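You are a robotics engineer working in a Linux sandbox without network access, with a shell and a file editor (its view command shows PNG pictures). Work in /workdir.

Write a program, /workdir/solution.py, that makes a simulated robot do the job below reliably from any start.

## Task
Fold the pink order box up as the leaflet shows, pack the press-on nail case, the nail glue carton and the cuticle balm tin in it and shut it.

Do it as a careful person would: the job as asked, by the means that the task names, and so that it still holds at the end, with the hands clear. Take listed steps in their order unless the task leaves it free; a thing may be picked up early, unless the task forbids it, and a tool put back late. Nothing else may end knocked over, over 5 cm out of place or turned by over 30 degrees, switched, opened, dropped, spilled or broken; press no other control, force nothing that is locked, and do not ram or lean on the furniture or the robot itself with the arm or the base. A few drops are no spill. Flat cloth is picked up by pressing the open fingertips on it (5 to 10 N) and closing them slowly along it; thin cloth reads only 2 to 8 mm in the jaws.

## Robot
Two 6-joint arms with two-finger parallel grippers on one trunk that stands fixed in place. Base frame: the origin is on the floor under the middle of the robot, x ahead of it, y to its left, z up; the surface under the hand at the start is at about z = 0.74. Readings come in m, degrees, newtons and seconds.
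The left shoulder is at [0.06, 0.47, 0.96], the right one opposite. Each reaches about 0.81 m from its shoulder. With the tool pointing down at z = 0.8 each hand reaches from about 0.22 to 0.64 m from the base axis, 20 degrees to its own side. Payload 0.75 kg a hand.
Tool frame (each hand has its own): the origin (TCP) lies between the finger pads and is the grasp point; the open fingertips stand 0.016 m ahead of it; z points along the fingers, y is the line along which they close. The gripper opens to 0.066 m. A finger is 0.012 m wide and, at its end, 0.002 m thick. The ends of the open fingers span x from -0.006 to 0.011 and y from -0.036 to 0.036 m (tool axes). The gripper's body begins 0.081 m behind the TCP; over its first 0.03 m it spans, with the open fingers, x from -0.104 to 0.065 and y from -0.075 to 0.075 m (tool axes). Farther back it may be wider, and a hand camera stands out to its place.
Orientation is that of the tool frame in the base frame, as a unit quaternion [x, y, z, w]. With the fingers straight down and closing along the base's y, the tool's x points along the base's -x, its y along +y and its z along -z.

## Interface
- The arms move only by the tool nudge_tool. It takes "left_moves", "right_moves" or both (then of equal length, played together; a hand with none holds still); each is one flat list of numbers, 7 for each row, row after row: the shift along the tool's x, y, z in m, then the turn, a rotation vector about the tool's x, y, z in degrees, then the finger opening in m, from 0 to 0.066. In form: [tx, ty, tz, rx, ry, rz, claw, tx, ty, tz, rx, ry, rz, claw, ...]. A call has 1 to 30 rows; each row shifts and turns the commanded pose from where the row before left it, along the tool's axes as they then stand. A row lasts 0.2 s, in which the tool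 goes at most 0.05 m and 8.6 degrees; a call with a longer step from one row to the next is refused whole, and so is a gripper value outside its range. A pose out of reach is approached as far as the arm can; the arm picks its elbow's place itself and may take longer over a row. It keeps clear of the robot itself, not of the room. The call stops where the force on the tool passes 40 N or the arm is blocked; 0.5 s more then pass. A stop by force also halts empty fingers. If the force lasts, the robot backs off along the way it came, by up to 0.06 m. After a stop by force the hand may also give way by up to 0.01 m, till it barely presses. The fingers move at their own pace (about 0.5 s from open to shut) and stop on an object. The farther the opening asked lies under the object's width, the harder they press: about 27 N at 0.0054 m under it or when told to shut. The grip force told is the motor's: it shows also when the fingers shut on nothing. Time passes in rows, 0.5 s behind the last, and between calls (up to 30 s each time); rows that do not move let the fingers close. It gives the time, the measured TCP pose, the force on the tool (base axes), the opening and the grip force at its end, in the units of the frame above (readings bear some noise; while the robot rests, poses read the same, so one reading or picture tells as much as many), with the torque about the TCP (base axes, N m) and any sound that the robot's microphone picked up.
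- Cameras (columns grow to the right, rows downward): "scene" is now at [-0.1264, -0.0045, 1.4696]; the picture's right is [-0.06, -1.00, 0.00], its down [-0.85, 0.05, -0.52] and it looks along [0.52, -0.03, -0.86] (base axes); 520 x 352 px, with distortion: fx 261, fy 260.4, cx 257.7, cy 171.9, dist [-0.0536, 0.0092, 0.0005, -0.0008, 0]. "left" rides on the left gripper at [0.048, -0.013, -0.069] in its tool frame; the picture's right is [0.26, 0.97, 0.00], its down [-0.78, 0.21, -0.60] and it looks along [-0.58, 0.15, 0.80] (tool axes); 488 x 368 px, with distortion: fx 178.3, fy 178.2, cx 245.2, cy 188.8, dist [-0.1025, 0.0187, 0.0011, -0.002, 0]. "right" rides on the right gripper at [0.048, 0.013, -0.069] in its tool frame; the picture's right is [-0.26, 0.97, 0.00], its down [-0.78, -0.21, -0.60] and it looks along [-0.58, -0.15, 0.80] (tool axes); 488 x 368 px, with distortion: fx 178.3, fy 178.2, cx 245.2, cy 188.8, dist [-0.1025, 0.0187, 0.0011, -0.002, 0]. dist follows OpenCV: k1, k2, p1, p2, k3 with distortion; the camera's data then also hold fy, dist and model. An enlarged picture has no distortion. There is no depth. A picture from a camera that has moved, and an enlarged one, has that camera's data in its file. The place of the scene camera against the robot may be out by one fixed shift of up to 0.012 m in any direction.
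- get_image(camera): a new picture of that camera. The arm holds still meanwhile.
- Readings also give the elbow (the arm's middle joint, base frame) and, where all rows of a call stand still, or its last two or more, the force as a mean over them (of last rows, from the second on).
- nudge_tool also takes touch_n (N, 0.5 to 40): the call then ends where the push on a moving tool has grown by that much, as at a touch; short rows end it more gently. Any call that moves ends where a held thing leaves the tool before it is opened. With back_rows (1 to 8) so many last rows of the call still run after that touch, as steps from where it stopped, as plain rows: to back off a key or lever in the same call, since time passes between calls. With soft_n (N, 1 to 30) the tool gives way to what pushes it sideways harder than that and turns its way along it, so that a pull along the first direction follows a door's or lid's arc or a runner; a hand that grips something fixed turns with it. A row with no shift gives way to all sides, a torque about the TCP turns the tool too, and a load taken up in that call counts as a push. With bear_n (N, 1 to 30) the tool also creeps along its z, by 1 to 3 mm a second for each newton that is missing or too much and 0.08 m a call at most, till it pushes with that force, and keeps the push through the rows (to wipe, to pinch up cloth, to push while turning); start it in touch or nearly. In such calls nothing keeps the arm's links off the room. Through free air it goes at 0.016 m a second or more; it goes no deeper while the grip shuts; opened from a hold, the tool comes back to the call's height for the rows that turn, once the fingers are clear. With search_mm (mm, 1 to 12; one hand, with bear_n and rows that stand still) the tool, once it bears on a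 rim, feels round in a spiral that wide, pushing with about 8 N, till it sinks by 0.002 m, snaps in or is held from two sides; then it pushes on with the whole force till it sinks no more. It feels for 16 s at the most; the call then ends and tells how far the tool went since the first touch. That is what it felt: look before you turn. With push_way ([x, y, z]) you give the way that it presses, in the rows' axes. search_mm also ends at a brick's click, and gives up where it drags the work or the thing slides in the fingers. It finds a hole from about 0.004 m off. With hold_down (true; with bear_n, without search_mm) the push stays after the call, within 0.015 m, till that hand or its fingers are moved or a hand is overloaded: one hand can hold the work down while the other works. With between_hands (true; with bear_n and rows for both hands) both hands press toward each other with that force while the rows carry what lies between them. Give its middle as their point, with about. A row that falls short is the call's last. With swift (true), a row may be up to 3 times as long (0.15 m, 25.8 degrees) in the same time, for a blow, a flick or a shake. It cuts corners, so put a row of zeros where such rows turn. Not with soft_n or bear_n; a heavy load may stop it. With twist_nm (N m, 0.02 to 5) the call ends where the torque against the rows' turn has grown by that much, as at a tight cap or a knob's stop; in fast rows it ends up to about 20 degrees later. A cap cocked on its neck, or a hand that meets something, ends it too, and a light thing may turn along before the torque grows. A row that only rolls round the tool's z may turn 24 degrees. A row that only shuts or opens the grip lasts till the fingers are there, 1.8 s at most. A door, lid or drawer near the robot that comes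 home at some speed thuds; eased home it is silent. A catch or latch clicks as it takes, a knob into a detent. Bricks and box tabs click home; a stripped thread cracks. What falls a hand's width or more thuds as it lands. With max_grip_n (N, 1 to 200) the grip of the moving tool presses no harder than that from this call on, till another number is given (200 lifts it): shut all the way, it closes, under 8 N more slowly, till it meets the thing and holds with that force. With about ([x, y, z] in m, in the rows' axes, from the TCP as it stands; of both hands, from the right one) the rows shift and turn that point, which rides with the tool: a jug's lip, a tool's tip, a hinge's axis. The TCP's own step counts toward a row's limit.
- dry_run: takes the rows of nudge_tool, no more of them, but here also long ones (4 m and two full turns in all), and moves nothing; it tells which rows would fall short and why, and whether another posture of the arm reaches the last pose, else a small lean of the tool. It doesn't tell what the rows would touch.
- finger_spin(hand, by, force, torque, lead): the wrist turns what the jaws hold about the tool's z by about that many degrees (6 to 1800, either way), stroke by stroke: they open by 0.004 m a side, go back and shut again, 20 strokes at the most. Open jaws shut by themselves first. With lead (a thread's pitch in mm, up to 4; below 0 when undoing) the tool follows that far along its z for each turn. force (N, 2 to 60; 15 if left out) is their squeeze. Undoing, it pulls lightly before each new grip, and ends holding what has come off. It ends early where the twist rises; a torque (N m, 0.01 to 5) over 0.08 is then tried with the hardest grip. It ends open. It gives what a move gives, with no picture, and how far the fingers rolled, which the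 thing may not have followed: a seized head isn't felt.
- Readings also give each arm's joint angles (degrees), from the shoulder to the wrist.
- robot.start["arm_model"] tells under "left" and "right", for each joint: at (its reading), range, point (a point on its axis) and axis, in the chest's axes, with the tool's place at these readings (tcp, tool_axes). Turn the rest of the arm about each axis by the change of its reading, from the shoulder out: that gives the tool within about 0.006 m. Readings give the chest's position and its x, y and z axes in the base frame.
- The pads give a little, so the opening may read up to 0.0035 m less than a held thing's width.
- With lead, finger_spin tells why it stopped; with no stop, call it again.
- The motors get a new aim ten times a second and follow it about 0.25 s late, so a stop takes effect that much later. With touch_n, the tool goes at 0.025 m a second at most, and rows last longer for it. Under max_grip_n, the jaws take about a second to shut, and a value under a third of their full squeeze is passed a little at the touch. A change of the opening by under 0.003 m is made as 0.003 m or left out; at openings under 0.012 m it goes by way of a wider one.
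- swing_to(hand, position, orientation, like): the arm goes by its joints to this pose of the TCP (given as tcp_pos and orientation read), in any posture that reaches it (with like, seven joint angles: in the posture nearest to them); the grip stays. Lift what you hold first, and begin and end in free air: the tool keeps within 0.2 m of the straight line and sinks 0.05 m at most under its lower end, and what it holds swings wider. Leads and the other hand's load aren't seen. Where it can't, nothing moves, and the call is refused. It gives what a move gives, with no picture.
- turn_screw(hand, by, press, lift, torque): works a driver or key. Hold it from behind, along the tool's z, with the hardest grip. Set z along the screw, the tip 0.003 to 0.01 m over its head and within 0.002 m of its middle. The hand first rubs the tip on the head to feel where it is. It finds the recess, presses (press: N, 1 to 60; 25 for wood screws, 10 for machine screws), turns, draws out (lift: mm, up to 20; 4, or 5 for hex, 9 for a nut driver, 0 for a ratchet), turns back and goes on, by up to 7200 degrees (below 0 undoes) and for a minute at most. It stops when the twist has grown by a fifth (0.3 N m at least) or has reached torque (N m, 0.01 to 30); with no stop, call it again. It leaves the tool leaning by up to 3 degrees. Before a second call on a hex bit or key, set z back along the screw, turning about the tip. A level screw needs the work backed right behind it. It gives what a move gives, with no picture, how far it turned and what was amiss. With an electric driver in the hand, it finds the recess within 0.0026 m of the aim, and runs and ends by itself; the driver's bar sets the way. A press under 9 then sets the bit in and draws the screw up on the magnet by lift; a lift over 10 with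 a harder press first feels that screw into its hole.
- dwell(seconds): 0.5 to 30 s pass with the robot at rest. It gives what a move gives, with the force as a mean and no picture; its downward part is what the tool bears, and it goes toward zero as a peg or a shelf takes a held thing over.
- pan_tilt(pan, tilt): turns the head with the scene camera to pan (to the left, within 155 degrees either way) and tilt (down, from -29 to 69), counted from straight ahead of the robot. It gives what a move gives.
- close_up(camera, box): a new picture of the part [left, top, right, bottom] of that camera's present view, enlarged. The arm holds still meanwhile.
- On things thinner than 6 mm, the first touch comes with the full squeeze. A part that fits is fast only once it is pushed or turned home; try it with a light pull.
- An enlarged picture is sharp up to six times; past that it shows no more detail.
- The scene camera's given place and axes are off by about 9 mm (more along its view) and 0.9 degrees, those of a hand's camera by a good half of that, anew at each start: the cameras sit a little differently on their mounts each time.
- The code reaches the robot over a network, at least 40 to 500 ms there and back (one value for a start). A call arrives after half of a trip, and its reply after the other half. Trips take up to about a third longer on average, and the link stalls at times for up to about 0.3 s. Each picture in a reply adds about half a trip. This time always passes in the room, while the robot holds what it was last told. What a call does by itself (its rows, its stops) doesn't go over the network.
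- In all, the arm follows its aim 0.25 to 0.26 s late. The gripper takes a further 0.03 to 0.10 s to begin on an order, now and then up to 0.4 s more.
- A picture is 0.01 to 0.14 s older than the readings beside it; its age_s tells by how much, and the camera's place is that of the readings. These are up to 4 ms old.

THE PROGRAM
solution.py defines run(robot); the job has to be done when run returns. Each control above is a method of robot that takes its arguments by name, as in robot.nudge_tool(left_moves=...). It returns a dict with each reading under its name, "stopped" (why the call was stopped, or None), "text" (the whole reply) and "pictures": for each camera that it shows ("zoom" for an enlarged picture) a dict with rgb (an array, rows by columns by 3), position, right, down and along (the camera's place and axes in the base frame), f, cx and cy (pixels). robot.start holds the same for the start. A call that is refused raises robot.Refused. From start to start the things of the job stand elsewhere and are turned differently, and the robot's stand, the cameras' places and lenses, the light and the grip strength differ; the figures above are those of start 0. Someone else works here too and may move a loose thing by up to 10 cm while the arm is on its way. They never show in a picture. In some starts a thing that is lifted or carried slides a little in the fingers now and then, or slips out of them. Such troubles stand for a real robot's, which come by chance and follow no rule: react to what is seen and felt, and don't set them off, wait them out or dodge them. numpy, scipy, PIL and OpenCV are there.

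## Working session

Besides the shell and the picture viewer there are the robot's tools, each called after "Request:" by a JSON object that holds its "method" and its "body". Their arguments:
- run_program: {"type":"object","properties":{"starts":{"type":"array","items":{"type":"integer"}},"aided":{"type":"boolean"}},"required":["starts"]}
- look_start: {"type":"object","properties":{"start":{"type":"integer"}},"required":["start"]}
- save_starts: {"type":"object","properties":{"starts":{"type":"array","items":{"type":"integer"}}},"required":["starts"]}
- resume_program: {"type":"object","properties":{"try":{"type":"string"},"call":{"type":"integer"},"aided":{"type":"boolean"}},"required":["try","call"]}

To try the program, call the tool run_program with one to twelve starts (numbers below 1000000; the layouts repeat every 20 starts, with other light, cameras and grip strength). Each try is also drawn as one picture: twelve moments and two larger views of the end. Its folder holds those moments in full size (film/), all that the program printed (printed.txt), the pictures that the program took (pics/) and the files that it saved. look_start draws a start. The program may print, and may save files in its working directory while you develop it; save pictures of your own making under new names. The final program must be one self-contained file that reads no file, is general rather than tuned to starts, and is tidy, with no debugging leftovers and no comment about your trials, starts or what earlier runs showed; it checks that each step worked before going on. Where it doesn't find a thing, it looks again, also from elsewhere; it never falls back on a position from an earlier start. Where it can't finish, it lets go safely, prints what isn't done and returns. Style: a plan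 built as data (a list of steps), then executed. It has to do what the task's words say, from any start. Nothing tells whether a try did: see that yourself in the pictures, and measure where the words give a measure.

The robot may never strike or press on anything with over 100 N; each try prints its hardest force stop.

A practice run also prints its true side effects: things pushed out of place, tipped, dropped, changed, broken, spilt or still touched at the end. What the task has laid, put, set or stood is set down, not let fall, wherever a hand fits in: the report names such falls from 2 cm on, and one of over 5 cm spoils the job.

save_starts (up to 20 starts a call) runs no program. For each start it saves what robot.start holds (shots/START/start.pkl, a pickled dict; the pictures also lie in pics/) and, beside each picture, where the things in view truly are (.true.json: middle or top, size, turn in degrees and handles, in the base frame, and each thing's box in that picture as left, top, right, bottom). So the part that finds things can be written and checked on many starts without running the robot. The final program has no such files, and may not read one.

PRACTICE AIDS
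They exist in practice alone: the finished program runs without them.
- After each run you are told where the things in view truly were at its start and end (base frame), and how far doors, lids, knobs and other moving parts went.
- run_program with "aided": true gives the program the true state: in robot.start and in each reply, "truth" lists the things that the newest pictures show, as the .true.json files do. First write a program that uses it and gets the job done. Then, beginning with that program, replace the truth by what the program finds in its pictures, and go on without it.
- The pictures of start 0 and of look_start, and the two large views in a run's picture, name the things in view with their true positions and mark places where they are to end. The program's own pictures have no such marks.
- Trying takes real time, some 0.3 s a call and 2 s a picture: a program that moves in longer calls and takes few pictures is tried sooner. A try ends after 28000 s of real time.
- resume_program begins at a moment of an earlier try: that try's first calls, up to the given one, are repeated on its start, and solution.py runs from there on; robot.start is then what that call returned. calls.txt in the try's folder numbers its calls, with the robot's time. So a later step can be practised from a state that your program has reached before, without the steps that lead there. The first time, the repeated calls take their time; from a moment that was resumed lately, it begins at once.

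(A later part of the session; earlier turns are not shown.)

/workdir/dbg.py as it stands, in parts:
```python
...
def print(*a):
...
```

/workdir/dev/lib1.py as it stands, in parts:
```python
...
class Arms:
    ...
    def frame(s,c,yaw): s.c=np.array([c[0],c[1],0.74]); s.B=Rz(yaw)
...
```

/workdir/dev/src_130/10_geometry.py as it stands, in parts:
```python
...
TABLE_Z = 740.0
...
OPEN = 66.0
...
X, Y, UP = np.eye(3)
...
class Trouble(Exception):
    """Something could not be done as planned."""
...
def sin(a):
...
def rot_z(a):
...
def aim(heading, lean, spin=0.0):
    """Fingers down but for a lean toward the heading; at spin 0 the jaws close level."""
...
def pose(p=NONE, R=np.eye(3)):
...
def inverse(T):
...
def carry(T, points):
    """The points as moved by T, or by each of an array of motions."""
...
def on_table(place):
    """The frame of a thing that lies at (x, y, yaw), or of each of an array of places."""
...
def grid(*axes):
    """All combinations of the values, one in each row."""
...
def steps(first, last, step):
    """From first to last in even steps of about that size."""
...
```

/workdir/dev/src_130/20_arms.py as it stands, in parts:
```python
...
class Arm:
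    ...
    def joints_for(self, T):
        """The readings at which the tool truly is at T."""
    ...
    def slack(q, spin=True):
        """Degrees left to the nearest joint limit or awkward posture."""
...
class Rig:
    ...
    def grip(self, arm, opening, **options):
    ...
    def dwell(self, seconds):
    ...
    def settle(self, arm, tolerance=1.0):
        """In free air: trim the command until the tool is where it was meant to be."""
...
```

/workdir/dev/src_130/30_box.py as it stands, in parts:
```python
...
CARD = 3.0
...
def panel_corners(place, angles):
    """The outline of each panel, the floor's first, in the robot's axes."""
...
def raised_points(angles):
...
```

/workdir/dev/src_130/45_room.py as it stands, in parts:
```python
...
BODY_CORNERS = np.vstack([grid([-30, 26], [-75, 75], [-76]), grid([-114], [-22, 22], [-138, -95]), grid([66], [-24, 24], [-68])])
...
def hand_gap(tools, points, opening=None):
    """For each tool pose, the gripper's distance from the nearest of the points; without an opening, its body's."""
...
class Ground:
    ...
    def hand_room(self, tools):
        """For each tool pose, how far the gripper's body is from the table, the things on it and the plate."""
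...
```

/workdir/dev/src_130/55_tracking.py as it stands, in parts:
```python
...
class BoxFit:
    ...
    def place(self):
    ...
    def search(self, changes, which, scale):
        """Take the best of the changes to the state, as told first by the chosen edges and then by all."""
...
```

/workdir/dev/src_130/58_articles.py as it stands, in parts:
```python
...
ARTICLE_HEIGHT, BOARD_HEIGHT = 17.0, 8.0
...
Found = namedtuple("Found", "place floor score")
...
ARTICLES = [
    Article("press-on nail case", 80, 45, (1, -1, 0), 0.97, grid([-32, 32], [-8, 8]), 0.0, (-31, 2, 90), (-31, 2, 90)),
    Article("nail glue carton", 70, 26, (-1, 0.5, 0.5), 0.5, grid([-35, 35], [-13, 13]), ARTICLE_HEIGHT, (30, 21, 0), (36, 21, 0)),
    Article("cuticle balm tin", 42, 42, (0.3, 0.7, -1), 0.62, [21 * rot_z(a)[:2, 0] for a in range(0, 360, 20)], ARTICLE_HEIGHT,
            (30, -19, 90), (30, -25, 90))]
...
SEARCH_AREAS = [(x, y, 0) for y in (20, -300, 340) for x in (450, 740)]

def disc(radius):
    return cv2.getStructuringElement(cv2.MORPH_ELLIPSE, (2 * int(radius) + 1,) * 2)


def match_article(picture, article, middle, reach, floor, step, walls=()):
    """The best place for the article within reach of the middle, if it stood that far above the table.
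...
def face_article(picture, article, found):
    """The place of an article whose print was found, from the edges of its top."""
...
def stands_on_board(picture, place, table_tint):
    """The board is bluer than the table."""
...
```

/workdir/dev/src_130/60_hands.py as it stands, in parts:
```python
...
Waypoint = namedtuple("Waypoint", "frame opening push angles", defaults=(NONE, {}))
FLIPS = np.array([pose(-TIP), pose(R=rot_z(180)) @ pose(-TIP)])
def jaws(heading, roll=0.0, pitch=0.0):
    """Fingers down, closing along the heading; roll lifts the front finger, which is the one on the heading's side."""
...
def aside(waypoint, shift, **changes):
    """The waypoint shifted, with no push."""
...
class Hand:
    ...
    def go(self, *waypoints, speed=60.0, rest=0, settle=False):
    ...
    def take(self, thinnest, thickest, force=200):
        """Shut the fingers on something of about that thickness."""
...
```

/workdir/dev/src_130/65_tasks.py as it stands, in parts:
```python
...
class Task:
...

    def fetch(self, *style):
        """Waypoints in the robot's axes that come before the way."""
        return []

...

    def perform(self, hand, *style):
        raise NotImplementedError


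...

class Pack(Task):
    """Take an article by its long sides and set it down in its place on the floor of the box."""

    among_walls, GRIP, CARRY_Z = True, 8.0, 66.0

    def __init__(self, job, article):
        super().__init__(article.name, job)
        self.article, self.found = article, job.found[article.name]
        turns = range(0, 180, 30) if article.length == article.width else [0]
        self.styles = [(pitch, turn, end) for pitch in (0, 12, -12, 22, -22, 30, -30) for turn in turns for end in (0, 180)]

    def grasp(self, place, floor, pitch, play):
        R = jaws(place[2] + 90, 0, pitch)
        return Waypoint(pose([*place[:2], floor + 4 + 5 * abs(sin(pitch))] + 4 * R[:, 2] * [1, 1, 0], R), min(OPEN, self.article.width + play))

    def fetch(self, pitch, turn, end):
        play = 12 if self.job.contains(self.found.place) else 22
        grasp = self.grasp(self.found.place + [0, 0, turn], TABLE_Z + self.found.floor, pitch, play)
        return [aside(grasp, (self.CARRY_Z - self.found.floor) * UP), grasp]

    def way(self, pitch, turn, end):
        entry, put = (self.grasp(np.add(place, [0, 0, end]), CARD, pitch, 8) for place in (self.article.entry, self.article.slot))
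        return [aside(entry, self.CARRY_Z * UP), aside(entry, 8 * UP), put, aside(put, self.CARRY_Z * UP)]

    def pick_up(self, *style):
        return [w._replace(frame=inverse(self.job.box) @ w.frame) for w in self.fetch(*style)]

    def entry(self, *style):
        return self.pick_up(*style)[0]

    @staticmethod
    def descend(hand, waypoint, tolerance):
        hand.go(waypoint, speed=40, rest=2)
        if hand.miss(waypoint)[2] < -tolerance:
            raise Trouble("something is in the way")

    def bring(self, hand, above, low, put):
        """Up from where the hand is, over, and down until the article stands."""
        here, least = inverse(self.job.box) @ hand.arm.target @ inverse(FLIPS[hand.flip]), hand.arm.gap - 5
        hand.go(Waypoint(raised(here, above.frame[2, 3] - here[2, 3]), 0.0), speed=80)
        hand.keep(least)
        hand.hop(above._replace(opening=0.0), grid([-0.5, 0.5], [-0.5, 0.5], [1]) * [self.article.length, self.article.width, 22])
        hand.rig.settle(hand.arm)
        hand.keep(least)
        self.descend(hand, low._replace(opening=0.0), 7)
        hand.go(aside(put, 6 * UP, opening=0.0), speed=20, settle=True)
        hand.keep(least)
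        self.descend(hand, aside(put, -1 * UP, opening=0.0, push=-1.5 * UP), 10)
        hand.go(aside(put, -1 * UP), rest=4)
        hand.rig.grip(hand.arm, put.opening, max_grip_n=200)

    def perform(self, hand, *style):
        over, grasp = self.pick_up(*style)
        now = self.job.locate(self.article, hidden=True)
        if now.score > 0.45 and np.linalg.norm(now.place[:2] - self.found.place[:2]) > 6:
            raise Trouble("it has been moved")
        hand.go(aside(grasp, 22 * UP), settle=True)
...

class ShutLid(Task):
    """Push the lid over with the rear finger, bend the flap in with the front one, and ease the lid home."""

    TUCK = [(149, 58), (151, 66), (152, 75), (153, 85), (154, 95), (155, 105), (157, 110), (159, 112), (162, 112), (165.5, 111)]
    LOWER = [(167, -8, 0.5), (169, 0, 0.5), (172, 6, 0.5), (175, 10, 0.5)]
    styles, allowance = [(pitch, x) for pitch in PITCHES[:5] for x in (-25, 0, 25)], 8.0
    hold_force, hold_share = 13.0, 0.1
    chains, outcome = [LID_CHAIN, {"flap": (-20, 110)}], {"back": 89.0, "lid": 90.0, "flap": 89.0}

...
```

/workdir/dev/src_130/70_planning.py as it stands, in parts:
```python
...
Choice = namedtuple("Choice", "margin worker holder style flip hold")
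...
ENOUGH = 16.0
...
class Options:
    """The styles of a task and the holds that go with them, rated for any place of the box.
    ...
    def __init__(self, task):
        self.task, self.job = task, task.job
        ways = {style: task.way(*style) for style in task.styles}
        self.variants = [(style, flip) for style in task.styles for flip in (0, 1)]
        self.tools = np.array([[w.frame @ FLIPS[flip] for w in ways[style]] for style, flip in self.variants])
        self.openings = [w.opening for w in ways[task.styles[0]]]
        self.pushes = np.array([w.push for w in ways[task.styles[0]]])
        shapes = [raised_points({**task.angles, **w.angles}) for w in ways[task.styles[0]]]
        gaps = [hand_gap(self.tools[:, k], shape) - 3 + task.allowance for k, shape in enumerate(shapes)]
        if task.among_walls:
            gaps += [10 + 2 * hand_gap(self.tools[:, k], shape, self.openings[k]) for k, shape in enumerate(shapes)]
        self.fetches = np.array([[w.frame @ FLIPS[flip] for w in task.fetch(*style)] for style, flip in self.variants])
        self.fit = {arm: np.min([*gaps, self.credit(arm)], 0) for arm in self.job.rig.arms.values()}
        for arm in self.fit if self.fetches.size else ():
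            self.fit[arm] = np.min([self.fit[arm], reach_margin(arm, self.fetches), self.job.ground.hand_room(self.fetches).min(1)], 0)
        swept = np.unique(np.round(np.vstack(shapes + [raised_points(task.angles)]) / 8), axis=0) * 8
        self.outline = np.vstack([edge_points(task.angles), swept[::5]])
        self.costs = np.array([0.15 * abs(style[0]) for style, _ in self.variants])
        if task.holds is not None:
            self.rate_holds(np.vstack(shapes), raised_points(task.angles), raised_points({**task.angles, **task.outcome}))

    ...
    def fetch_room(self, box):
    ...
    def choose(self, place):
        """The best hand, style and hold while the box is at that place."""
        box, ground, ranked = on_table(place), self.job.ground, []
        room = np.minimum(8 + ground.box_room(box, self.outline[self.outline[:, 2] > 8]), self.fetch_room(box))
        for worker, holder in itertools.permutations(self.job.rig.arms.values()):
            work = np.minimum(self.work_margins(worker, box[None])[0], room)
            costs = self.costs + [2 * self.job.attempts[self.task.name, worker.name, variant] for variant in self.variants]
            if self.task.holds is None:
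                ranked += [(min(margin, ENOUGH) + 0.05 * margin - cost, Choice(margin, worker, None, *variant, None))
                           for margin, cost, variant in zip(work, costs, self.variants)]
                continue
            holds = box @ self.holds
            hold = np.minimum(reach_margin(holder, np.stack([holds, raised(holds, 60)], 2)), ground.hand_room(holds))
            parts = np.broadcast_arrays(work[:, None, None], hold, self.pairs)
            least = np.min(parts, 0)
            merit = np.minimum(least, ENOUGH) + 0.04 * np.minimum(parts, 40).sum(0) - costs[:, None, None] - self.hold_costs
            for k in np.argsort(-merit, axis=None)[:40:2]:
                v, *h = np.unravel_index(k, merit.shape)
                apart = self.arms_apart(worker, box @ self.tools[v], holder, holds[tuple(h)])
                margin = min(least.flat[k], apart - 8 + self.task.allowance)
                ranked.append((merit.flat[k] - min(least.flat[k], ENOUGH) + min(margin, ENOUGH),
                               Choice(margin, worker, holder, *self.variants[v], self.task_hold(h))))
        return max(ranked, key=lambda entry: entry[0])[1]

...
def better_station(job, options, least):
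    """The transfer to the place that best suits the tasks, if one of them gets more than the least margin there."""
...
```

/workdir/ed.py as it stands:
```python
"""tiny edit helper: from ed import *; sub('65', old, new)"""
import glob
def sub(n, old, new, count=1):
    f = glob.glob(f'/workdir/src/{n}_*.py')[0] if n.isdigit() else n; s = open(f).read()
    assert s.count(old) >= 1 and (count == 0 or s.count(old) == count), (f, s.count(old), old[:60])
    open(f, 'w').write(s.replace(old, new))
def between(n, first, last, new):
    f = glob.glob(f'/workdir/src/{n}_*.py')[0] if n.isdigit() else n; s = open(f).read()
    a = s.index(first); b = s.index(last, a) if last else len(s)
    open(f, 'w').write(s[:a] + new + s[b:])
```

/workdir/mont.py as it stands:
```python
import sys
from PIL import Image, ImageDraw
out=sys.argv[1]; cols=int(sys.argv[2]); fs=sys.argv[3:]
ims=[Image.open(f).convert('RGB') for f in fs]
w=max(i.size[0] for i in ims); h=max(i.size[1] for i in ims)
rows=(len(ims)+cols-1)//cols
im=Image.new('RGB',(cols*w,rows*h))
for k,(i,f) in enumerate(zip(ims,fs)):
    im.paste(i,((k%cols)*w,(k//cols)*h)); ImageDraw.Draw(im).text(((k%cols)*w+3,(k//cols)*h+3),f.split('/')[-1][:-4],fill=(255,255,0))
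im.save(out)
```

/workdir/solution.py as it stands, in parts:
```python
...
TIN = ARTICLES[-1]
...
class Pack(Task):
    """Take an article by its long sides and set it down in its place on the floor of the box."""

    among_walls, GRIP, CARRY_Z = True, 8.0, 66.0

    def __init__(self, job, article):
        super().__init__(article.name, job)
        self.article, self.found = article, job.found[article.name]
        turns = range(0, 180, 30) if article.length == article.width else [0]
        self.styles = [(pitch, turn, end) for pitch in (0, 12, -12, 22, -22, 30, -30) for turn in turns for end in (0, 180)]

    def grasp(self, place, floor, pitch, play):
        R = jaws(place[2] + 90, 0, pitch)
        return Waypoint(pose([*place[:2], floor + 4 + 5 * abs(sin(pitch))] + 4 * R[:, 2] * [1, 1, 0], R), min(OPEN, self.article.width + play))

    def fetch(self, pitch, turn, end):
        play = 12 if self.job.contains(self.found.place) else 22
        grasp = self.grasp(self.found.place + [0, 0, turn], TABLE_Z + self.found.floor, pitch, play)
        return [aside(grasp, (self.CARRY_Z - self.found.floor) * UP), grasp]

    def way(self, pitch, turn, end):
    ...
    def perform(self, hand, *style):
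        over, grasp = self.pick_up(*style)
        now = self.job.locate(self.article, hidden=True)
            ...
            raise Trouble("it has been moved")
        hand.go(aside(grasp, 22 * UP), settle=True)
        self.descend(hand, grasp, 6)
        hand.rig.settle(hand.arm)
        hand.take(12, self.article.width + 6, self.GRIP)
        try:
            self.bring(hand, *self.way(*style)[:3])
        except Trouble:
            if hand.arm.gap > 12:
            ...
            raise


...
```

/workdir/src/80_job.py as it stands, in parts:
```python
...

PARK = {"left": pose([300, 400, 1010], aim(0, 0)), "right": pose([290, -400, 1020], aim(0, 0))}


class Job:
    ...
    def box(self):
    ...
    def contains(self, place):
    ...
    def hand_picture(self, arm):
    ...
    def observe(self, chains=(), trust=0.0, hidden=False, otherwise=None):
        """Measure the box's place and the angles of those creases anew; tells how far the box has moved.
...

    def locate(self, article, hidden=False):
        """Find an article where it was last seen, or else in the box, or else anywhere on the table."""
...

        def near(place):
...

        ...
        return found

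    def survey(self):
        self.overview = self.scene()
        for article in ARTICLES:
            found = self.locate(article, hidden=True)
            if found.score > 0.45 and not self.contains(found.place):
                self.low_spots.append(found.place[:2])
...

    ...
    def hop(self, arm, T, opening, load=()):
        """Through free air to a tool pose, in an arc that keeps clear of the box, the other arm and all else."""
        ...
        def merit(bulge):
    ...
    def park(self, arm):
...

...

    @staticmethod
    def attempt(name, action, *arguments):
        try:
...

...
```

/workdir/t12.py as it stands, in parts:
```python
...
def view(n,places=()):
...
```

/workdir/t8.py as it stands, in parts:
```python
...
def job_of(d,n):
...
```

```bash
cd /workdir && cat > e.py <<'E'
from ed import *
between('65','class Pack(Task):','    @staticmethod\n    def descend','''class Pack(Task):
    """Take an article by its long sides and set it down in its place on the floor of the box.

    Between the walls a hand can lean only so far. An article that it cannot reach like that is first drawn nearer."""

    among_walls, GRIP, CARRY_Z, FAR_PITCH = True, 8.0, 66.0, 42

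    def __init__(self, job, article):
        super().__init__(article.name, job)
        self.article, self.found = article, job.found[article.name]
        self.plays = {turn: self.play(turn) for turn in (range(0, 180, 30) if article.length == article.width else [0])}
        self.styles = [(pitch, turn, end, draw) for draw, pitches in ((0, (0, 12, -12, 22, -22, 30, -30)), (36, (22, -22, 30, -30)))
                       for pitch in pitches for turn in self.plays for end in (0, 180)]

    def play(self, turn):
        """How far to either side of the article the fingers come down: half way to a neighbour that lies near."""
        gaps, own = np.full(2, 99.0), inverse(on_table(self.found.place + [0, 0, turn]))
        for other in ARTICLES:
            if other is not self.article and other.name in self.job.found:
                points = carry(own @ on_table(self.job.found[other.name].place), footprint(other))
                across = np.outer([-1, 1], points[np.abs(points[:, 0]) < 24, 1])
                gaps = np.minimum(gaps, across.min(1, initial=99, where=across > 0) - self.article.width / 2)
        return np.clip(gaps / 2 - 1.5, 1.5, 6.0 if self.job.contains(self.found.place) else 10.5)

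    def cost(self, pitch, turn, end, draw):
        return super().cost(pitch) + draw / 3 + 2 * max(0, 6 - self.plays[turn].min())

    def grasp(self, place, floor, pitch, play=(4.0, 4.0), nearer=0.0):
        spot = [np.sign(pitch) * nearer - 4 * sin(pitch), (play[1] - play[0]) / 2, floor + 4 + 5 * abs(sin(pitch))]
        return Waypoint(pose([*place[:2], 0], rot_z(place[2])) @ pose(spot, jaws(90, 0, pitch)), self.article.width + sum(play))

    def fetch(self, pitch, turn, end, draw):
        lean, ahead = (np.sign(pitch) * self.FAR_PITCH, (self.article.length - self.article.width) / 2) if draw else (pitch, 0)
        grasps = [self.grasp(self.found.place + [0, 0, turn], TABLE_Z + self.found.floor, angle, self.plays[turn], nearer)
                  for angle, nearer in ((lean, ahead), (lean, ahead + draw), (pitch, draw))]
        up = (self.CARRY_Z - self.found.floor) * UP
        return [aside(grasps[0], up), *grasps, aside(grasps[-1], up)]

    def way(self, pitch, turn, end, draw):
        entry, put = (self.grasp(np.add(place, [0, 0, end]), CARD, pitch) for place in (self.article.entry, self.article.slot))
        return [aside(entry, self.CARRY_Z * UP), aside(entry, 8 * UP), put, aside(put, self.CARRY_Z * UP)]

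    def pick_up(self, *style):
        return [w._replace(frame=inverse(self.job.box) @ w.frame) for w in self.fetch(*style)]

    def entry(self, *style):
        return self.pick_up(*style)[0]

''')
between('65','''    def perform(self, hand, *style):
        over, grasp = self.pick_up(*style)''','class ShutLid(Task):','''    def seize(self, hand, grasp):
        self.descend(hand, grasp, 6)
        hand.rig.settle(hand.arm)
        hand.take(12, self.article.width + 6, self.GRIP)

    def perform(self, hand, *style):
        _, first, drawn, grasp, over = self.pick_up(*style)
        now = self.job.locate(self.article, hidden=True)
        if now.score > 0.45 and np.linalg.norm(now.place[:2] - self.found.place[:2]) > 6:
            raise Trouble("it has been moved")
        hand.go(aside(first, 22 * UP), settle=True)
        self.seize(hand, first)
        if style[-1]:
            hand.go(aside(first, 2 * UP, opening=0.0), aside(drawn, 2 * UP, opening=0.0), drawn._replace(opening=0.0), speed=30, rest=2)
            hand.rig.grip(hand.arm, drawn.opening)
            self.seize(hand, grasp)
        try:
            self.bring(hand, *self.way(*style)[:3])
        except Trouble:
            if hand.arm.gap > 12:
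                self.bring(hand, over, aside(grasp, 8 * UP), grasp)
            raise


''')
sub('65','''    def fetch(self, *style):
        """Waypoints in''','''    def cost(self, pitch, *rest):
        """By how many millimetres of room a style counts as worse than the plainest one."""
        return 0.15 * abs(pitch)

    def fetch(self, *style):
        """Waypoints in''')
sub('70','np.array([0.15 * abs(style[0]) for style, _ in self.variants])','np.array([task.cost(*style) for style, _ in self.variants])')
sub('58','def disc(radius):','''def footprint(article):
    """Points all over an article's underside."""
    points = grid(steps(-0.5, 0.5, 0.1), steps(-0.5, 0.5, 0.1), [0])
    return points[(article.length > article.width) | (np.linalg.norm(points, axis=1) < 0.51)] * [article.length, article.width, 0]


def disc(radius):''')
sub('90','''    for article in ARTICLES:
        spot = carry(inverse(job.box), np.r_[job.locate(article).place[:2], 0])
''','''    for article, found in [(article, job.locate(article)) for article in ARTICLES]:
        spot = carry(inverse(job.box), np.r_[found.place[:2], 0])
''')
E
python3 e.py && python3 mk.py final && cat > t22.py <<'E'
from t8 import *
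import time
for n in (834,849,873):
    job=job_of('130_start91',n); t=Pack(job,ARTICLES[0]); print(n,job.place,[f.place for f in job.found.values()],t.plays)
    t0=time.time(); o=Options(t); c=o.choose(job.place); print(c.margin,c.worker.name,c.style,c.flip,time.time()-t0)
    for v,f,r in zip(o.variants,o.fit[job.rig.arms['right']],o.fetch_room(job.box)):
        if f>-8: print('   ',v,round(f,1),round(r,1))
    tr=better_station(job,[o],max(c.margin+3,0))
    if tr: c=o.choose(tr.route[-1]); print(' ->',tr.route[-1],c.margin,c.style,time.time()-t0)
E
python3 t22.py
```

```text
2385 lines
834 [ 365.9 -100.7 -173.6] [array([590.3, -33.9,  38. ]), array([543.,  29.,  38.]), array([494.,  87.,   0.])] {0: array([10.5, 10.5])}
5.301236323838253 right (-30, 0, 0, 0) 0 0.0383152961730957
    ((-30, 0, 0, 0), 0) 5.3 124.1
    ((-30, 0, 180, 0), 0) 5.3 124.1
849 [ 365.9 -101.  -173.6] [array([577.9,  -6.3,  41. ]), array([543.,  29.,  38.]), array([494.,  87.,   0.])] {0: array([10.5,  5. ])}
-1.4578285844762888 right (-30, 0, 0, 0) 0 0.04057455062866211
    ((-30, 0, 0, 0), 0) -1.5 108.9
    ((-30, 0, 180, 0), 0) -1.5 108.9
    ((-22, 0, 0, 36), 0) -5.2 8.0
    ((-22, 0, 180, 36), 0) -5.2 8.0
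    ((-30, 0, 0, 36), 0) -5.2 8.0
    ((-30, 0, 180, 36), 0) -5.2 8.0Traceback (most recent call last):
  File "/workdir/t22.py", line 4, in <module>
    job=job_of('130_start91',n); t=Pack(job,ARTICLES[0]); print(n,job.place,[f.place for f in job.found.values()],t.plays)
  File "/workdir/t8.py", line 4, in job_of
    s=CK(d,n); r=R(); r.start=pickle.load(open('shots/0/start.pkl','rb')); job=Job(r)
  File "/workdir/t6.py", line 2, in CK
    def CK(d,n): return pickle.loads(zlib.decompress(open(f'runs/{d}/ck_{n}.pkl','rb').read()))
                                                     ~~~~^^^^^^^^^^^^^^^^^^^^^^^^^^^^^
FileNotFoundError: [Errno 2] No such file or directory: 'runs/130_start91/ck_873.pkl'
```

```bash
cd /workdir && ls runs/130_start91/ck_8* && cat > t23.py <<'E'
from t8 import *
job=job_of('130_start91',849); arm=job.rig.arms['right']
for fp in (30,34,38,42,46):
  Pack.FAR_PITCH=fp; t=Pack(job,ARTICLES[0])
  for flip in (0,1):
    T=np.array([w.frame@FLIPS[flip] for w in t.fetch(-30,0,0,36)])
    print(fp,flip,'slack',(2*arm.slack(arm.joints_for(T))).round(1),'room',job.ground.hand_room(T).round(1),'box',hand_gap(T,carry(job.box,raised_points(job.angles)),60).round(),'z',(carry(T[1],BODY_CORNERS)[:,2]-740).min().round())
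print(arm.joints_for(T))
E
python3 t23.py
```

```text
runs/130_start91/ck_802.pkl
runs/130_start91/ck_834.pkl
runs/130_start91/ck_849.pkl
runs/130_start91/ck_869.pkl
30 0 slack [21.9 11.1 28.4 20.8 32.1] room [88.8 50.  50.8 50.8 88.8] box [60. 35. 12. 23. 60.] z 56.0
30 1 slack [-11.9 -11.7 -11.2 -11.5 -11.7] room [104.2  46.2  46.2  46.2 104.2] box [54.  2.  4.  5. 44.] z 51.0
34 0 slack [27.9 16.3 23.2 20.8 32.1] room [82.4 44.4 44.4 50.8 88.8] box [60. 30.  6. 23. 60.] z 49.0
34 1 slack [-11.6 -11.2 -10.4 -11.5 -11.7] room [ 93.4  35.4  35.4  46.2 104.2] box [50. -4. -3.  5. 44.] z 40.0
38 0 slack [32.3 20.1  8.9 20.8 32.1] room [75.7 37.7 37.7 50.8 88.8] box [60. 25.  0. 23. 60.] z 43.0
38 1 slack [-11.  -10.4  -8.8 -11.5 -11.7] room [ 82.5  24.5  24.5  46.2 104.2] box [ 38. -13.  -7.   5.  44.] z 30.0
42 0 slack [20.8  9.1 -5.2 20.8 32.1] room [68.9 30.9 30.9 50.8 88.8] box [56. 20. -3. 23. 60.] z 36.0
42 1 slack [-10.   -8.8  -8.4 -11.5 -11.7] room [ 71.5  13.5  13.5  46.2 104.2] box [ 27. -19. -10.   5.  44.] z 19.0
46 0 slack [  6.3  -5.3 -18.9  20.8  32.1] room [62.  24.  24.  50.8 88.8] box [49. 20. -3. 23. 60.] z 29.0
46 1 slack [ -7.9  -8.5 -21.7 -11.5 -11.7] room [ 60.5   2.5   2.5  46.2 104.2] box [ 16. -19. -10.   5.  44.] z 7.0
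[[  42.4   48.7   71.9   -4.    13.4 -176. ]
 [  42.4   55.6   70.7   -5.9    7.7 -174.1]
 [  42.5   49.9   83.2  -38.3    1.1 -141.5]
 [  42.4   56.5   60.7   -2.2   32.9 -177.7]
 [  42.4   50.6   60.3   -2.1   39.1 -177.9]]
```

```bash
cd /workdir && cat > e.py <<'E'
from ed import *
between('65','    among_walls, GRIP, CARRY_Z, FAR_PITCH','    def play(self, turn)','''    among_walls, GRIP, CARRY_Z = True, 8.0, 66.0

    def __init__(self, job, article):
        super().__init__(article.name, job)
        self.article, self.found = article, job.found[article.name]
        turns, draws = (range(0, 180, 30), [0]) if article is TIN else ([0], [0, article.length / 2 - 12])
        self.plays = {turn: self.play(turn) for turn in turns}
        self.styles = list(itertools.product((0, 12, -12, 22, -22, 30, -30), turns, (0, 180), draws))

''')
sub('65','super().cost(pitch) + draw / 3 +','super().cost(pitch) + 0.45 * draw +')
between('65','        lean, ahead = (np.sign(pitch) * self.FAR_PITCH','    def way(self, pitch, turn, end, draw)','''        grasp, drawn = (self.grasp(self.found.place + [0, 0, turn], TABLE_Z + self.found.floor, pitch, self.plays[turn], nearer)
                        for nearer in (draw, 2 * draw))
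        return [aside(grasp, (self.CARRY_Z - self.found.floor) * UP), grasp, drawn]

''')
sub('65','_, first, drawn, grasp, over = self.pick_up(*style)','over, grasp, drawn = self.pick_up(*style)')
between('65','        hand.go(aside(first, 22 * UP), settle=True)','        try:\n            self.bring(hand, *self.way','''        hand.go(aside(grasp, 22 * UP), settle=True)
        self.seize(hand, grasp)
        if style[-1]:
            hand.go(drawn._replace(opening=0.0), speed=30, rest=2)
            hand.rig.grip(hand.arm, drawn.opening)
            self.seize(hand, grasp)
''')
sub('65','An article that it cannot reach like that is first drawn nearer.','An article whose middle it cannot reach is first drawn nearer by its end.')
E
python3 e.py && python3 mk.py final && sed -i 's/834,849,873/834,849,869/' t22.py && python3 t22.py; awk 'length>140' solution.py | wc -l; awk '{ if (length>m) m=length } END {print m}' solution.py
```

```text
2383 lines
834 [ 365.9 -100.7 -173.6] [array([590.3, -33.9,  38. ]), array([543.,  29.,  38.]), array([494.,  87.,   0.])] {0: array([10.5, 10.5])}
5.301236323838253 right (-30, 0, 0, 0) 0 0.038118600845336914
    ((-22, 0, 0, 28.0), 0) 8.7 64.8
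    ((-22, 0, 180, 28.0), 0) 8.7 64.8
    ((-30, 0, 0, 0), 0) 5.3 124.1
    ((-30, 0, 0, 28.0), 0) 11.0 36.0
    ((-30, 0, 180, 0), 0) 5.3 124.1
    ((-30, 0, 180, 28.0), 0) 15.0 36.0
849 [ 365.9 -101.  -173.6] [array([577.9,  -6.3,  41. ]), array([543.,  29.,  38.]), array([494.,  87.,   0.])] {0: array([10.5,  5. ])}
-1.4578285844762888 right (-30, 0, 0, 0) 0 0.03830885887145996
    ((-22, 0, 0, 28.0), 0) 2.2 59.3
    ((-22, 0, 180, 28.0), 0) 2.2 59.3
    ((-30, 0, 0, 0), 0) -1.5 108.9
    ((-30, 0, 0, 28.0), 0) 10.0 32.4
    ((-30, 0, 180, 0), 0) -1.5 108.9
    ((-30, 0, 180, 28.0), 0) 10.0 32.4
869 [ 365.9 -101.  -173.6] [array([578.6,  -6. ,  41. ]), array([543.,  29.,  38.]), array([494.,  87.,   0.])] {0: array([10.5,  4.9])}
-2.1296359304467103 right (-30, 0, 0, 0) 0 0.038018226623535156
    ((-22, 0, 0, 28.0), 0) 1.6 58.8
    ((-22, 0, 180, 28.0), 0) 1.6 58.8
    ((-30, 0, 0, 0), 0) -2.1 113.9
    ((-30, 0, 0, 28.0), 0) 6.0 35.4
    ((-30, 0, 180, 0), 0) -2.1 113.9
    ((-30, 0, 180, 28.0), 0) 6.0 35.4
6
147
```

```bash
cd /workdir && cat > e.py <<'E'
from ed import *
sub('70','''                ranked += [(min(margin, ENOUGH) + 0.05 * margin - cost, Choice(margin, worker, None, *variant, None))
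                           for margin, cost, variant in zip(work, costs, self.variants)]
''','''                merit = np.minimum(np.minimum(work, 3 * work - 8), ENOUGH) + 0.05 * work - costs
                ranked.append((merit.max(), Choice(work[merit.argmax()], worker, None, *self.variants[merit.argmax()], None)))
''')
E
python3 e.py && python3 mk.py final && python3 t22.py | grep right; python3 mk.py from=130_start91:849 v=1
```

```text
2383 lines
5.301236323838253 right (-30, 0, 0, 0) 0 0.03960680961608887
10.0 right (-30, 0, 0, 28.0) 0 0.0396881103515625
6.0 right (-30, 0, 0, 28.0) 0 0.03882575035095215
2547 lines
```

Request:
{"method": "resume_program", "body": {"try": "130_start91", "call": 849, "aided": true}}

```text
start 91: the program ran to its end; ended at 2225 s after 166 calls; force stops 0; side effects: none; picture: runs/131_start91/film.png
truly, at the start (base frame, m): pink order box middle [0.386, -0.123, 0.741], turned -130.0 degrees; press-on nail case middle [0.59, -0.03, 0.756], turned -141.0 degrees; pink order box inside top [0.387, -0.124, 0.743], turned -130.0 degrees; nail glue carton middle [0.54, 0.032, 0.756], turned -141.0 degrees; cuticle balm tin middle [0.492, 0.09, 0.756], turned -141.0 degrees; pink order box right side middle [0.318, -0.203, 0.741], turned to -0.0 degrees (shut 90.0, open 0.0); pink order box back wall middle [0.454, -0.181, 0.741], turned to -0.0 degrees (shut 90.0, open 0.0); pink order box right back ear middle [0.386, -0.261, 0.741], turned to 0.0 degrees (shut 90.0, open 0.0); pink order box front wall middle [0.317, -0.064, 0.741], turned to -0.0 degrees (shut 90.0, open 0.0); pink order box right front ear middle [0.247, -0.143, 0.741], turned to -0.0 degrees (shut 90.0, open 0.0); pink order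 box left side middle [0.454, -0.042, 0.741], turned to -0.0 degrees (shut 90.0, open 0.0); pink order box wall top middle [0.296, -0.047, 0.741], turned to -0.0 degrees (shut 90.0, open 0.0); pink order box lid middle [0.519, -0.236, 0.741], turned to -0.0 degrees (shut 90.0, open 0.0); pink order box left back ear middle [0.522, -0.1, 0.741], turned to 0.0 degrees (shut 90.0, open 0.0); pink order box right lid wing middle [0.46, -0.31, 0.741], turned to 0.0 degrees (shut 90.0, open 0.0); pink order box inner wall middle [0.276, -0.03, 0.741], turned to 0.0 degrees (shut 90.0, open 0.0)
truly, at the end (base frame, m): pink order box middle [0.367, -0.098, 0.741], turned -174.0 degrees; press-on nail case middle [0.399, -0.103, 0.751], turned 99.0 degrees; pink order box inside top [0.368, -0.1, 0.743], turned -174.0 degrees; nail glue carton middle [0.338, -0.123, 0.751], turned 6.0 degrees; cuticle balm tin middle [0.336, -0.083, 0.752], turned -135.0 degrees; pink order box right back ear middle [0.32, -0.167, 0.765], turned to 89.4 degrees (shut 90.0, open 0.0); pink order box back wall middle [0.374, -0.165, 0.765], turned to 87.4 degrees (shut 90.0, open 0.0); pink order box right lid wing middle [0.291, -0.111, 0.769], turned to 89.0 degrees (shut 90.0, open 0.0); pink order box lid middle [0.368, -0.105, 0.787], turned to 94.3 degrees (shut 90.0, open 0.0); pink order box right side middle [0.287, -0.106, 0.765], turned to 90.8 degrees (shut 90.0, open 0.0); order box leaflet middle [0.662, -0.423, 0.873], turned -148.0 degrees; pink order box left lid wing middle [0.445, -0.095, 0.769], turned to 88.7 degrees (shut 90.0, open 0.0); pink order box left side middle [0.448, -0.09, 0.765], turned to 90.0 degrees (shut 90.0, open 0.0); pink order box wall top middle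 [0.361, -0.035, 0.788], turned to 93.7 degrees (shut 90.0, open 0.0); pink order box right front ear middle [0.309, -0.04, 0.765], turned to 89.6 degrees (shut 90.0, open 0.0); pink order box lid flap middle [0.362, -0.043, 0.766], turned to 84.9 degrees (shut 90.0, open 0.0)
truly, parts that move: pink order box right side turns from 90 (shut) to 0 (open) degrees: -0 at the start, -0 to 155.4 on the way, 90.8 at the end; pink order box back wall turns from 90 (shut) to 0 (open) degrees: -0 at the start, -0.6 to 87.4 on the way, 87.4 at the end; pink order box right back ear turns from 90 (shut) to 0 (open) degrees: 0 at the start, -61.4 to 156.6 on the way, 89.4 at the end; pink order box front wall turns from 90 (shut) to 0 (open) degrees: -0 at the start, -1.6 to 91.3 on the way, 89.4 at the end; pink order box right front ear turns from 90 (shut) to 0 (open) degrees: -0 at the start, -61.4 to 157.2 on the way, 89.6 at the end; pink order box left side turns from 90 (shut) to 0 (open) degrees: -0 at the start, -0 to 147.3 on the way, 90 at the end; pink order box wall top turns from 90 (shut) to 0 (open) degrees: -0 at the start, -0.1 to 98.6 on the way, 93.7 at the end; pink order box lid turns from 90 (shut) to 0 (open) degrees: -0 at the start, -0.1 to 94.4 on the way, 94.3 at the end
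  pnc [579.  -6.  41.] in box [-221.9  -70.5] fl 8.0 sc 0.85
  ngc [543.  29.  38.] in box [-190.4 -109.5] fl 8.0 sc 0.93
  cbt [494.  87.   0.] in box [-148.2 -172.6] fl 8.0 sc 0.82
@852 t0 press-on nail case: R(-30, 0, 0, 28.0)0 m10 cpu 0
  D [ 1.5 -1.7 -0.5]
  see 855 [0.94] mv 0 err [ 0.  0. -0.] 
  pnc [578.  -5.  42.] in box [-222.   -71.8] fl 8.0 sc 0.86 err [-1.9  0.5] yaw 0 z 16
   take 45.0
   take 45.0
  see 893 [0.92] mv 5 err [ 0.2 -0.3  0.1] 
  pnc [ 400. -104.   97.] in box [-30.3   8.5] fl 3.0 sc 0.85 err [-1.3 -0.3] yaw -2 z 11
  ngc [543.  29.  38.] in box [-185.5 -110. ] fl 8.0 sc 0.92 err [0.4 0.2] yaw -1 z 16
  cbt [494.  87.   0.] in box [-142.6 -172.6] fl 8.0 sc 0.82 err [-1.1 -0.2] yaw -39 z 16
@898 t1997 nail glue carton: R(-30, 0, 0, 23.0)0 m14 cpu 0
  see 901 [0.92] mv 0 err [ 0.  -0.5  0. ] 
  ngc [543.  29.  38.] in box [-185.4 -110.1] fl 8.0 sc 0.71 err [0.4 0.2] yaw -1 z 16
   take 25.4
   take 25.4
  see 933 [0.87] mv 0 err [ 0.2 -0.3  0.1] 
  pnc [ 400. -105.   98.] in box [-30.2   8.9] fl 3.0 sc 0.84 err [-1.3 -0.7] yaw -1 z 11
  ngc [ 339. -125.    2.] in box [32.4 22.9] fl 3.0 sc 0.79 err [-0.1 -1.3] yaw -4 z 11
  cbt [494.  87.   0.] in box [-142.5 -172.6] fl 8.0 sc 0.82 err [-1.1 -0.2] yaw -39 z 16
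@938 t2065 cuticle balm tin: L(22, 90, 180, 0)1 m22 cpu 0
  see 940 [0.9] mv 0 err [0.3 0.6 0.2] 
  cbt [494.  87.   0.] in box [-142.4 -173.1] fl 8.0 sc 0.71 err [-1.1 -0.2] yaw -39 z 16
   take 40.9
  see 965 [0.88] mv 3 err [ 0.2 -0.3  0.1] 
  pnc [ 399. -103.   98.] in box [-30.3   8.6] fl 3.0 sc 0.85 err [-1.4 -0.1] yaw -1 z 11
  ngc [ 338. -124.    2.] in box [32.4 22.9] fl 3.0 sc 0.79 err [-0.1 -0.4] yaw -4 z 11
  cbt [335. -83.   0.] in box [ 31.3 -18.4] fl 3.0 sc 0.83 err [-1.6 -0.2] yaw -45 z 12
@970 t2114 lid: R(-8, 25)1 m17 hold [-31. -60.  53.] lean 57 cpu 1
  see 973 [0.9] mv 0 err [0.1 0.2 0.1] 
  see 980 [0.93] mv 0 err [0.1 0.6 0. ] 
  lifted off, box shift 0.0
  see 1015 [0.81] mv 3 err [0.2 0.6 0. ] back 87/87 lid 93/94 flap 89
END 1015 pics 32 t 2224.5
```

```bash
cd /workdir && cat > e.py <<'E'
from ed import *
sub('65','hand.go(drawn._replace(opening=0.0), speed=30, rest=2)','hand.go(drawn._replace(opening=0.0), speed=30, settle=True)')
between('80','    def locate(self, article, hidden=False):','    def survey(self):','''    def search(self, article, view, areas):
        """Seek an article where it was last seen, or else in those areas; view(points) gives a picture of the points."""
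        def look(place, reach):
            return view(carry(on_table(place), grid([-reach, reach], [-reach, reach], [10])))

        def near(place):
            picture = look(place, 75)
            floor = CARD if self.contains(place) else BOARD_HEIGHT * stands_on_board(picture, place, self.ground.tint)
            found = match_article(picture, article, place, 24, floor, 1.0, panel_corners(self.place, self.angles)[1:])
            return found if article.depth or found.score < 0.3 else face_article(picture, article, found)

        found = near(self.found[article.name].place) if article.name in self.found else Found(None, 0, 0)
        for area in areas:
            if found.score < 0.55:
                rough = match_article(look(np.r_[area[:2], 0], 200), article, area, 170, BOARD_HEIGHT, 3.0)
                found = max(found, near(rough.place) if rough.score > 0.2 else found, key=lambda found: found.score)
        return found

    def locate(self, article, hidden=False):
        """Find an article, in the box or anywhere on the table; where the head's camera fails, those of the hands try.

        If the arms may be hiding it, the search is short, and not seeing it changes nothing."""
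        areas = [self.place, *SEARCH_AREAS][:2 if hidden else None]
        found = self.search(article, self.scene, areas)
        for arm in self.rig.arms.values():
            if found.score < 0.3 and not hidden:
                self.busy.append(arm)
                self.hop(arm, LOOKOUT[arm.name], OPEN)
                self.rig.dwell(1)
                picture = self.hand_picture(arm)
                self.park(arm)
                found = self.search(article, lambda points: picture, areas)
        if found.score >= (0.45 if hidden else 0.3):
            self.found[article.name] = found
        elif not hidden:
            raise Trouble(f"the {article.name} was not found")
        return found

''')
sub('80','''aim(0, 0))}
''','''aim(0, 0))}
LOOKOUT = {"left": pose([410, 170, 990], aim(-15, 0)), "right": pose([410, -170, 990], aim(15, 0))}
''')
E
python3 e.py && cat mk.py | head -40 && cat > x14.py <<'E'
def EXTRA(job):
    job.observe()
    for a in ARTICLES: job.locate(a)
    for arm in job.rig.arms.values():
        job.hop(arm, LOOKOUT[arm.name], OPEN); job.rig.dwell(1); p = job.hand_picture(arm); job.park(arm)
        for known in (1, 0):
            keep = dict(job.found)
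            if not known: job.found = {}
            for a in ARTICLES:
                t0 = time.process_time(); f = job.search(a, lambda pts: p, [job.place, *SEARCH_AREAS]); print(arm.name, known, a.name, f, time.process_time() - t0)
            job.found = keep
E
python3 mk.py from=130_start91:849 v=1 x=x14.py steps=7
```

```text
"""mk.py [final] [from=RUN:CALL] [steps=N] [calls=N] [v=N] [x=file]"""
import glob, sys, base64
opt = dict(a.split('=') if '=' in a else (a, 1) for a in sys.argv[1:])
text = '\n\n'.join(open(f).read() for f in sorted(glob.glob('/workdir/src/*.py')))
if 'final' not in opt:
    saved, call = None, 0
    if 'from' in opt:
        run, call = opt['from'].split(':'); saved = base64.b64encode(open(glob.glob(f'/workdir/runs/{run}*/**/ck_{call}.pkl', recursive=True)[0], 'rb').read()).decode()
    text += open('/workdir/dbg.py').read()
    text += f"SAVED, SAVED_CALL, STOP_STEP, STOP_CALL, STOP_TRIES, VERBOSE = {saved!r}, {call}, {opt.get('steps', 8)}, {opt.get('calls', 99999)}, {opt.get('tries', 99)}, {opt.get('v', 0)}\n"
    text += f"FIRST_STEP = {opt.get('step')}\n"
    if 'x' in opt: text += open(opt['x']).read()
open('/workdir/solution.py', 'w').write(text); compile(text, 's', 'exec'); print(len(text.split('\n')), 'lines')
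2575 lines
```

Request:
{"method": "resume_program", "body": {"try": "130_start91", "call": 849, "aided": true}}

```text
start 91: the program ran to its end; ended at 2234 s after 188 calls; force stops 0; side effects: none; picture: runs/132_start91/film.png
truly, at the start (base frame, m): pink order box middle [0.386, -0.123, 0.741], turned -130.0 degrees; press-on nail case middle [0.59, -0.03, 0.756], turned -141.0 degrees; pink order box inside top [0.387, -0.124, 0.743], turned -130.0 degrees; nail glue carton middle [0.54, 0.032, 0.756], turned -141.0 degrees; cuticle balm tin middle [0.492, 0.09, 0.756], turned -141.0 degrees; pink order box right side middle [0.318, -0.203, 0.741], turned to -0.0 degrees (shut 90.0, open 0.0); pink order box back wall middle [0.454, -0.181, 0.741], turned to -0.0 degrees (shut 90.0, open 0.0); pink order box right back ear middle [0.386, -0.261, 0.741], turned to 0.0 degrees (shut 90.0, open 0.0); pink order box front wall middle [0.317, -0.064, 0.741], turned to -0.0 degrees (shut 90.0, open 0.0); pink order box right front ear middle [0.247, -0.143, 0.741], turned to -0.0 degrees (shut 90.0, open 0.0); pink order box left side middle [0.454, -0.042, 0.741], turned to -0.0 degrees (shut 90.0, open 0.0); pink order box wall top middle [0.296, -0.047, 0.741], turned to -0.0 degrees (shut 90.0, open 0.0); pink order box lid middle [0.519, -0.236, 0.741], turned to -0.0 degrees (shut 90.0, open 0.0); pink order box left back ear middle [0.522, -0.1, 0.741], turned to 0.0 degrees (shut 90.0, open 0.0); pink order box right lid wing middle [0.46, -0.31, 0.741], turned to 0.0 degrees (shut 90.0, open 0.0); pink order box inner wall middle [0.276, -0.03, 0.741], turned to 0.0 degrees (shut 90.0, open 0.0)
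truly, at the end (base frame, m): pink order box middle [0.364, -0.098, 0.741], turned -173.0 degrees; press-on nail case middle [0.395, -0.096, 0.751], turned 98.0 degrees; pink order box inside top [0.364, -0.1, 0.743], turned -173.0 degrees; nail glue carton middle [0.339, -0.122, 0.751], turned 7.0 degrees; cuticle balm tin middle [0.331, -0.083, 0.752], turned -134.0 degrees; pink order box lid flap middle [0.384, -0.261, 0.891], turned to 55.5 degrees (shut 90.0, open 0.0); pink order box right lid wing middle [0.303, -0.231, 0.834], turned to 90.6 degrees (shut 90.0, open 0.0); pink order box lid middle [0.381, -0.234, 0.822], turned to 18.3 degrees (shut 90.0, open 0.0); pink order box left lid wing middle [0.456, -0.212, 0.834], turned to 90.4 degrees (shut 90.0, open 0.0); pink order box right back ear middle [0.318, -0.168, 0.765], turned to 89.7 degrees (shut 90.0, open 0.0); pink order box back wall middle [0.375, -0.183, 0.756], turned to 38.5 degrees (shut 90.0, open 0.0); pink order box left back ear middle [0.426, -0.154, 0.765], turned to 90.8 degrees (shut 90.0, open 0.0); pink order box right side middle [0.284, -0.108, 0.765], turned to 90.8 degrees (shut 90.0, open 0.0); order box leaflet middle [0.662, -0.423, 0.873], turned -148.0 degrees; pink order box left side middle [0.445, -0.088, 0.765], turned to 90.1 degrees (shut 90.0, open 0.0); pink order box wall top middle [0.356, -0.035, 0.788], turned to 93.9 degrees (shut 90.0, open 0.0)
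truly, parts that move: pink order box right side turns from 90 (shut) to 0 (open) degrees: -0 at the start, -0 to 90.8 on the way, 90.8 at the end; pink order box back wall turns from 90 (shut) to 0 (open) degrees: -0 at the start, -0 to 38.5 on the way, 38.5 at the end; pink order box right back ear turns from 90 (shut) to 0 (open) degrees: 0 at the start, 0 to 89.7 on the way, 89.7 at the end; pink order box front wall turns from 90 (shut) to 0 (open) degrees: -0 at the start, -0 to 89.4 on the way, 89.4 at the end; pink order box right front ear turns from 90 (shut) to 0 (open) degrees: -0 at the start, -0 to 89.6 on the way, 89.6 at the end; pink order box left side turns from 90 (shut) to 0 (open) degrees: -0 at the start, -0 to 90.2 on the way, 90.1 at the end; pink order box wall top turns from 90 (shut) to 0 (open) degrees: -0 at the start, -0 to 94 on the way, 93.9 at the end; pink order box lid turns from 90 (shut) to 0 (open) degrees: -0 at the start, -0 to 18.3 on the way, 18.3 at the end
t [494.  87.   0.] in box [-148.2 -172.7] fl 8.0 sc 0.82 err [-1.5 -0.1] yaw -39 z 16
@884 t1991 press-on nail case: R(-30, 0, 180, 28.0)0 m6 cpu 5
  see 891 [0.91] mv 1 err [ 0.  -0.4  0.1] 
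  pnc [579.  -5.  42.] in box [-222.5  -71.1] fl 8.0 sc 0.85 err [-1.6  0.9] yaw 0 z 16
Trouble with the press-on nail case: something is in the way.
  see 904 [0.91] mv 0 err [ 0.  -0.1  0. ] 
  pnc [579.  -6.  41.] in box [-222.1  -70.7] fl 8.0 sc 0.85 err [-1.9 -0.1] yaw -1 z 16
  ngc [543.  29.  38.] in box [-190.5 -109.4] fl 8.0 sc 0.93 err [0.  0.4] yaw -1 z 16
  cbt [494.  87.   0.] in box [-148.3 -172.5] fl 8.0 sc 0.82 err [-1.5 -0.1] yaw -39 z 16
  pnc [578.  -6.  40.] in box [-221.9  -70.7] fl 8.0 sc 0.84 err [-2.2 -0.1] yaw -2 z 16
  ngc [543.  29.  38.] in box [-190.5 -109.4] fl 8.0 sc 0.93 err [0.  0.4] yaw -1 z 16
  cbt [494.  87.   0.] in box [-148.3 -172.5] fl 8.0 sc 0.82 err [-1.5 -0.1] yaw -39 z 16
@907 t2029 press-on nail case: R(-30, 0, 0, 28.0)0 m4 cpu 5
  see 914 [0.93] mv 0 err [0.1 0.1 0. ] 
  pnc [579.  -5.  40.] in box [-222.6  -71.7] fl 8.0 sc 0.86 err [-1.5  0.7] yaw -2 z 16
   take 44.8
   take 44.6
  see 953 [0.9] mv 2 err [ 0.1 -0.2  0.1] 
  pnc [396. -98.  96.] in box [-29.3   1.2] fl 3.0 sc 0.84 err [-1.4 -0.2] yaw -2 z 11
  ngc [543.  29.  38.] in box [-188.6 -109.7] fl 8.0 sc 0.92 err [0.  0.4] yaw -1 z 16
  cbt [494.  87.   0.] in box [-146.  -172.5] fl 8.0 sc 0.82 err [-1.5 -0.1] yaw -39 z 16
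@958 t2107 nail glue carton: R(-30, 0, 0, 23.0)0 m14 cpu 0
  see 961 [0.9] mv 0 err [ 0.2 -0.   0.1] 
  ngc [543.  29.  38.] in box [-188.5 -110.1] fl 8.0 sc 0.69 err [0.  0.4] yaw -1 z 16
   take 25.4
   take 25.4
  see 1003 [0.9] mv 0 err [0.1 0.2 0.1] 
  pnc [396. -98.  96.] in box [-29.3   0.6] fl 3.0 sc 0.84 err [-1.3  0. ] yaw -2 z 11
  ngc [ 340. -124.    4.] in box [29.4 21. ] fl 3.0 sc 0.80 err [-1.3 -1. ] yaw -2 z 11
  cbt [494.  87.   0.] in box [-145.9 -173. ] fl 8.0 sc 0.82 err [-1.5 -0.1] yaw -39 z 16
@1008 t2185 cuticle balm tin: L(22, 90, 180, 0)1 m22 cpu 0
  see 1010 [0.89] mv 1 err [0.3 0.2 0.2] 
  cbt [494.  86.   0.] in box [-145.9 -171.4] fl 8.0 sc 0.71 err [-1.5 -1.1] yaw -39 z 16
   take 40.9
  see 1032 [0.88] mv 2 err [ 0.1 -0.2  0.1] 
  pnc [395. -98.  97.] in box [-29.8   1.5] fl 3.0 sc 0.84 err [-1.3  0.2] yaw -1 z 11
  ngc [ 339. -124.    4.] in box [29.1 21.5] fl 3.0 sc 0.80 err [-1.3 -1. ] yaw -3 z 11
  cbt [332. -85.   0.] in box [ 32.1 -18.8] fl 3.0 sc 0.83 err [-1.2 -0.4] yaw -46 z 12
END 1037 pics 53 t 2231.1
```

```bash
cd /workdir && head -22 runs/132_start91/log.txt; ls runs/132_start91/pics | grep -v json | grep -E "left|right" | head; python3 mont.py v/m.png 2 $(ls runs/132_start91/pics/*left.png | tail -1) $(ls runs/132_start91/pics/*right.png | tail -1)
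```

```text
  D [ 1.6 -1.6 -0.6]
  see 850 [0.93] mv 0 err [-0. -0.  0.] 
  pnc [579.  -6.  41.] in box [-221.9  -70.5] fl 8.0 sc 0.85 err [-2.  -0.5] yaw -1 z 16
  ngc [543.  29.  38.] in box [-190.5 -109.5] fl 8.0 sc 0.93 err [0.  0.4] yaw -1 z 16
  cbt [494.  87.   0.] in box [-148.2 -172.6] fl 8.0 sc 0.82 err [-1.5 -0.1] yaw -39 z 16
left 1 press-on nail case Found(place=array([563.6,   5.7,  32. ]), floor=np.float64(8.0), score=0.0059365034103393555) 0.6460112410000001
left 1 nail glue carton Found(place=array([561.,  43., 146.]), floor=np.float64(8.0), score=0.39200636744499207) 1.6315282389999997
left 1 cuticle balm tin Found(place=array([494.,  87.,   0.]), floor=np.float64(8.0), score=0.7542967200279236) 0.02222617899999957
left 0 press-on nail case Found(place=None, floor=0, score=0) 0.26666523200000025
left 0 nail glue carton Found(place=array([561.,  43., 146.]), floor=np.float64(8.0), score=0.39200636744499207) 1.273482832000001
left 0 cuticle balm tin Found(place=array([493.8,  87.1,   0. ]), floor=np.float64(8.0), score=0.7488081455230713) 0.034338513999999876
right 1 press-on nail case Found(place=array([415.7, -37.3,   6. ]), floor=3.0, score=0.5269485712051392) 1.4802102789999996
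right 1 nail glue carton Found(place=array([519.,   5.,  30.]), floor=np.float64(0.0), score=2.9802322387695312e-08) 0.6807847410000001
right 1 cuticle balm tin Found(place=array([470.,  63.,   0.]), floor=np.float64(8.0), score=0.034286707639694214) 0.11556887799999949
right 0 press-on nail case Found(place=array([415.7, -37.3,   6. ]), floor=3.0, score=0.5269485712051392) 1.1074791149999985
right 0 nail glue carton Found(place=None, floor=0, score=0) 0.3085584810000004
right 0 cuticle balm tin Found(place=None, floor=0, score=0) 0.09163257500000022
  pnc [578.  -6.  40.] in box [-221.6  -70.5] fl 8.0 sc 0.85 err [-2.3 -0.5] yaw -2 z 16
  ngc [543.  29.  38.] in box [-190.5 -109.5] fl 8.0 sc 0.93 err [0.  0.4] yaw -1 z 16
  cbt [494.  87.   0.] in box [-148.2 -172.6] fl 8.0 sc 0.82 err [-1.5 -0.1] yaw -39 z 16
@866 t1958 press-on nail case: R(-30, 0, 0, 28.0)0 m10 cpu 0
  see 869 [0.93] mv 0 err [0.  0.2 0. ] 
918_left.png
923_right.png
```

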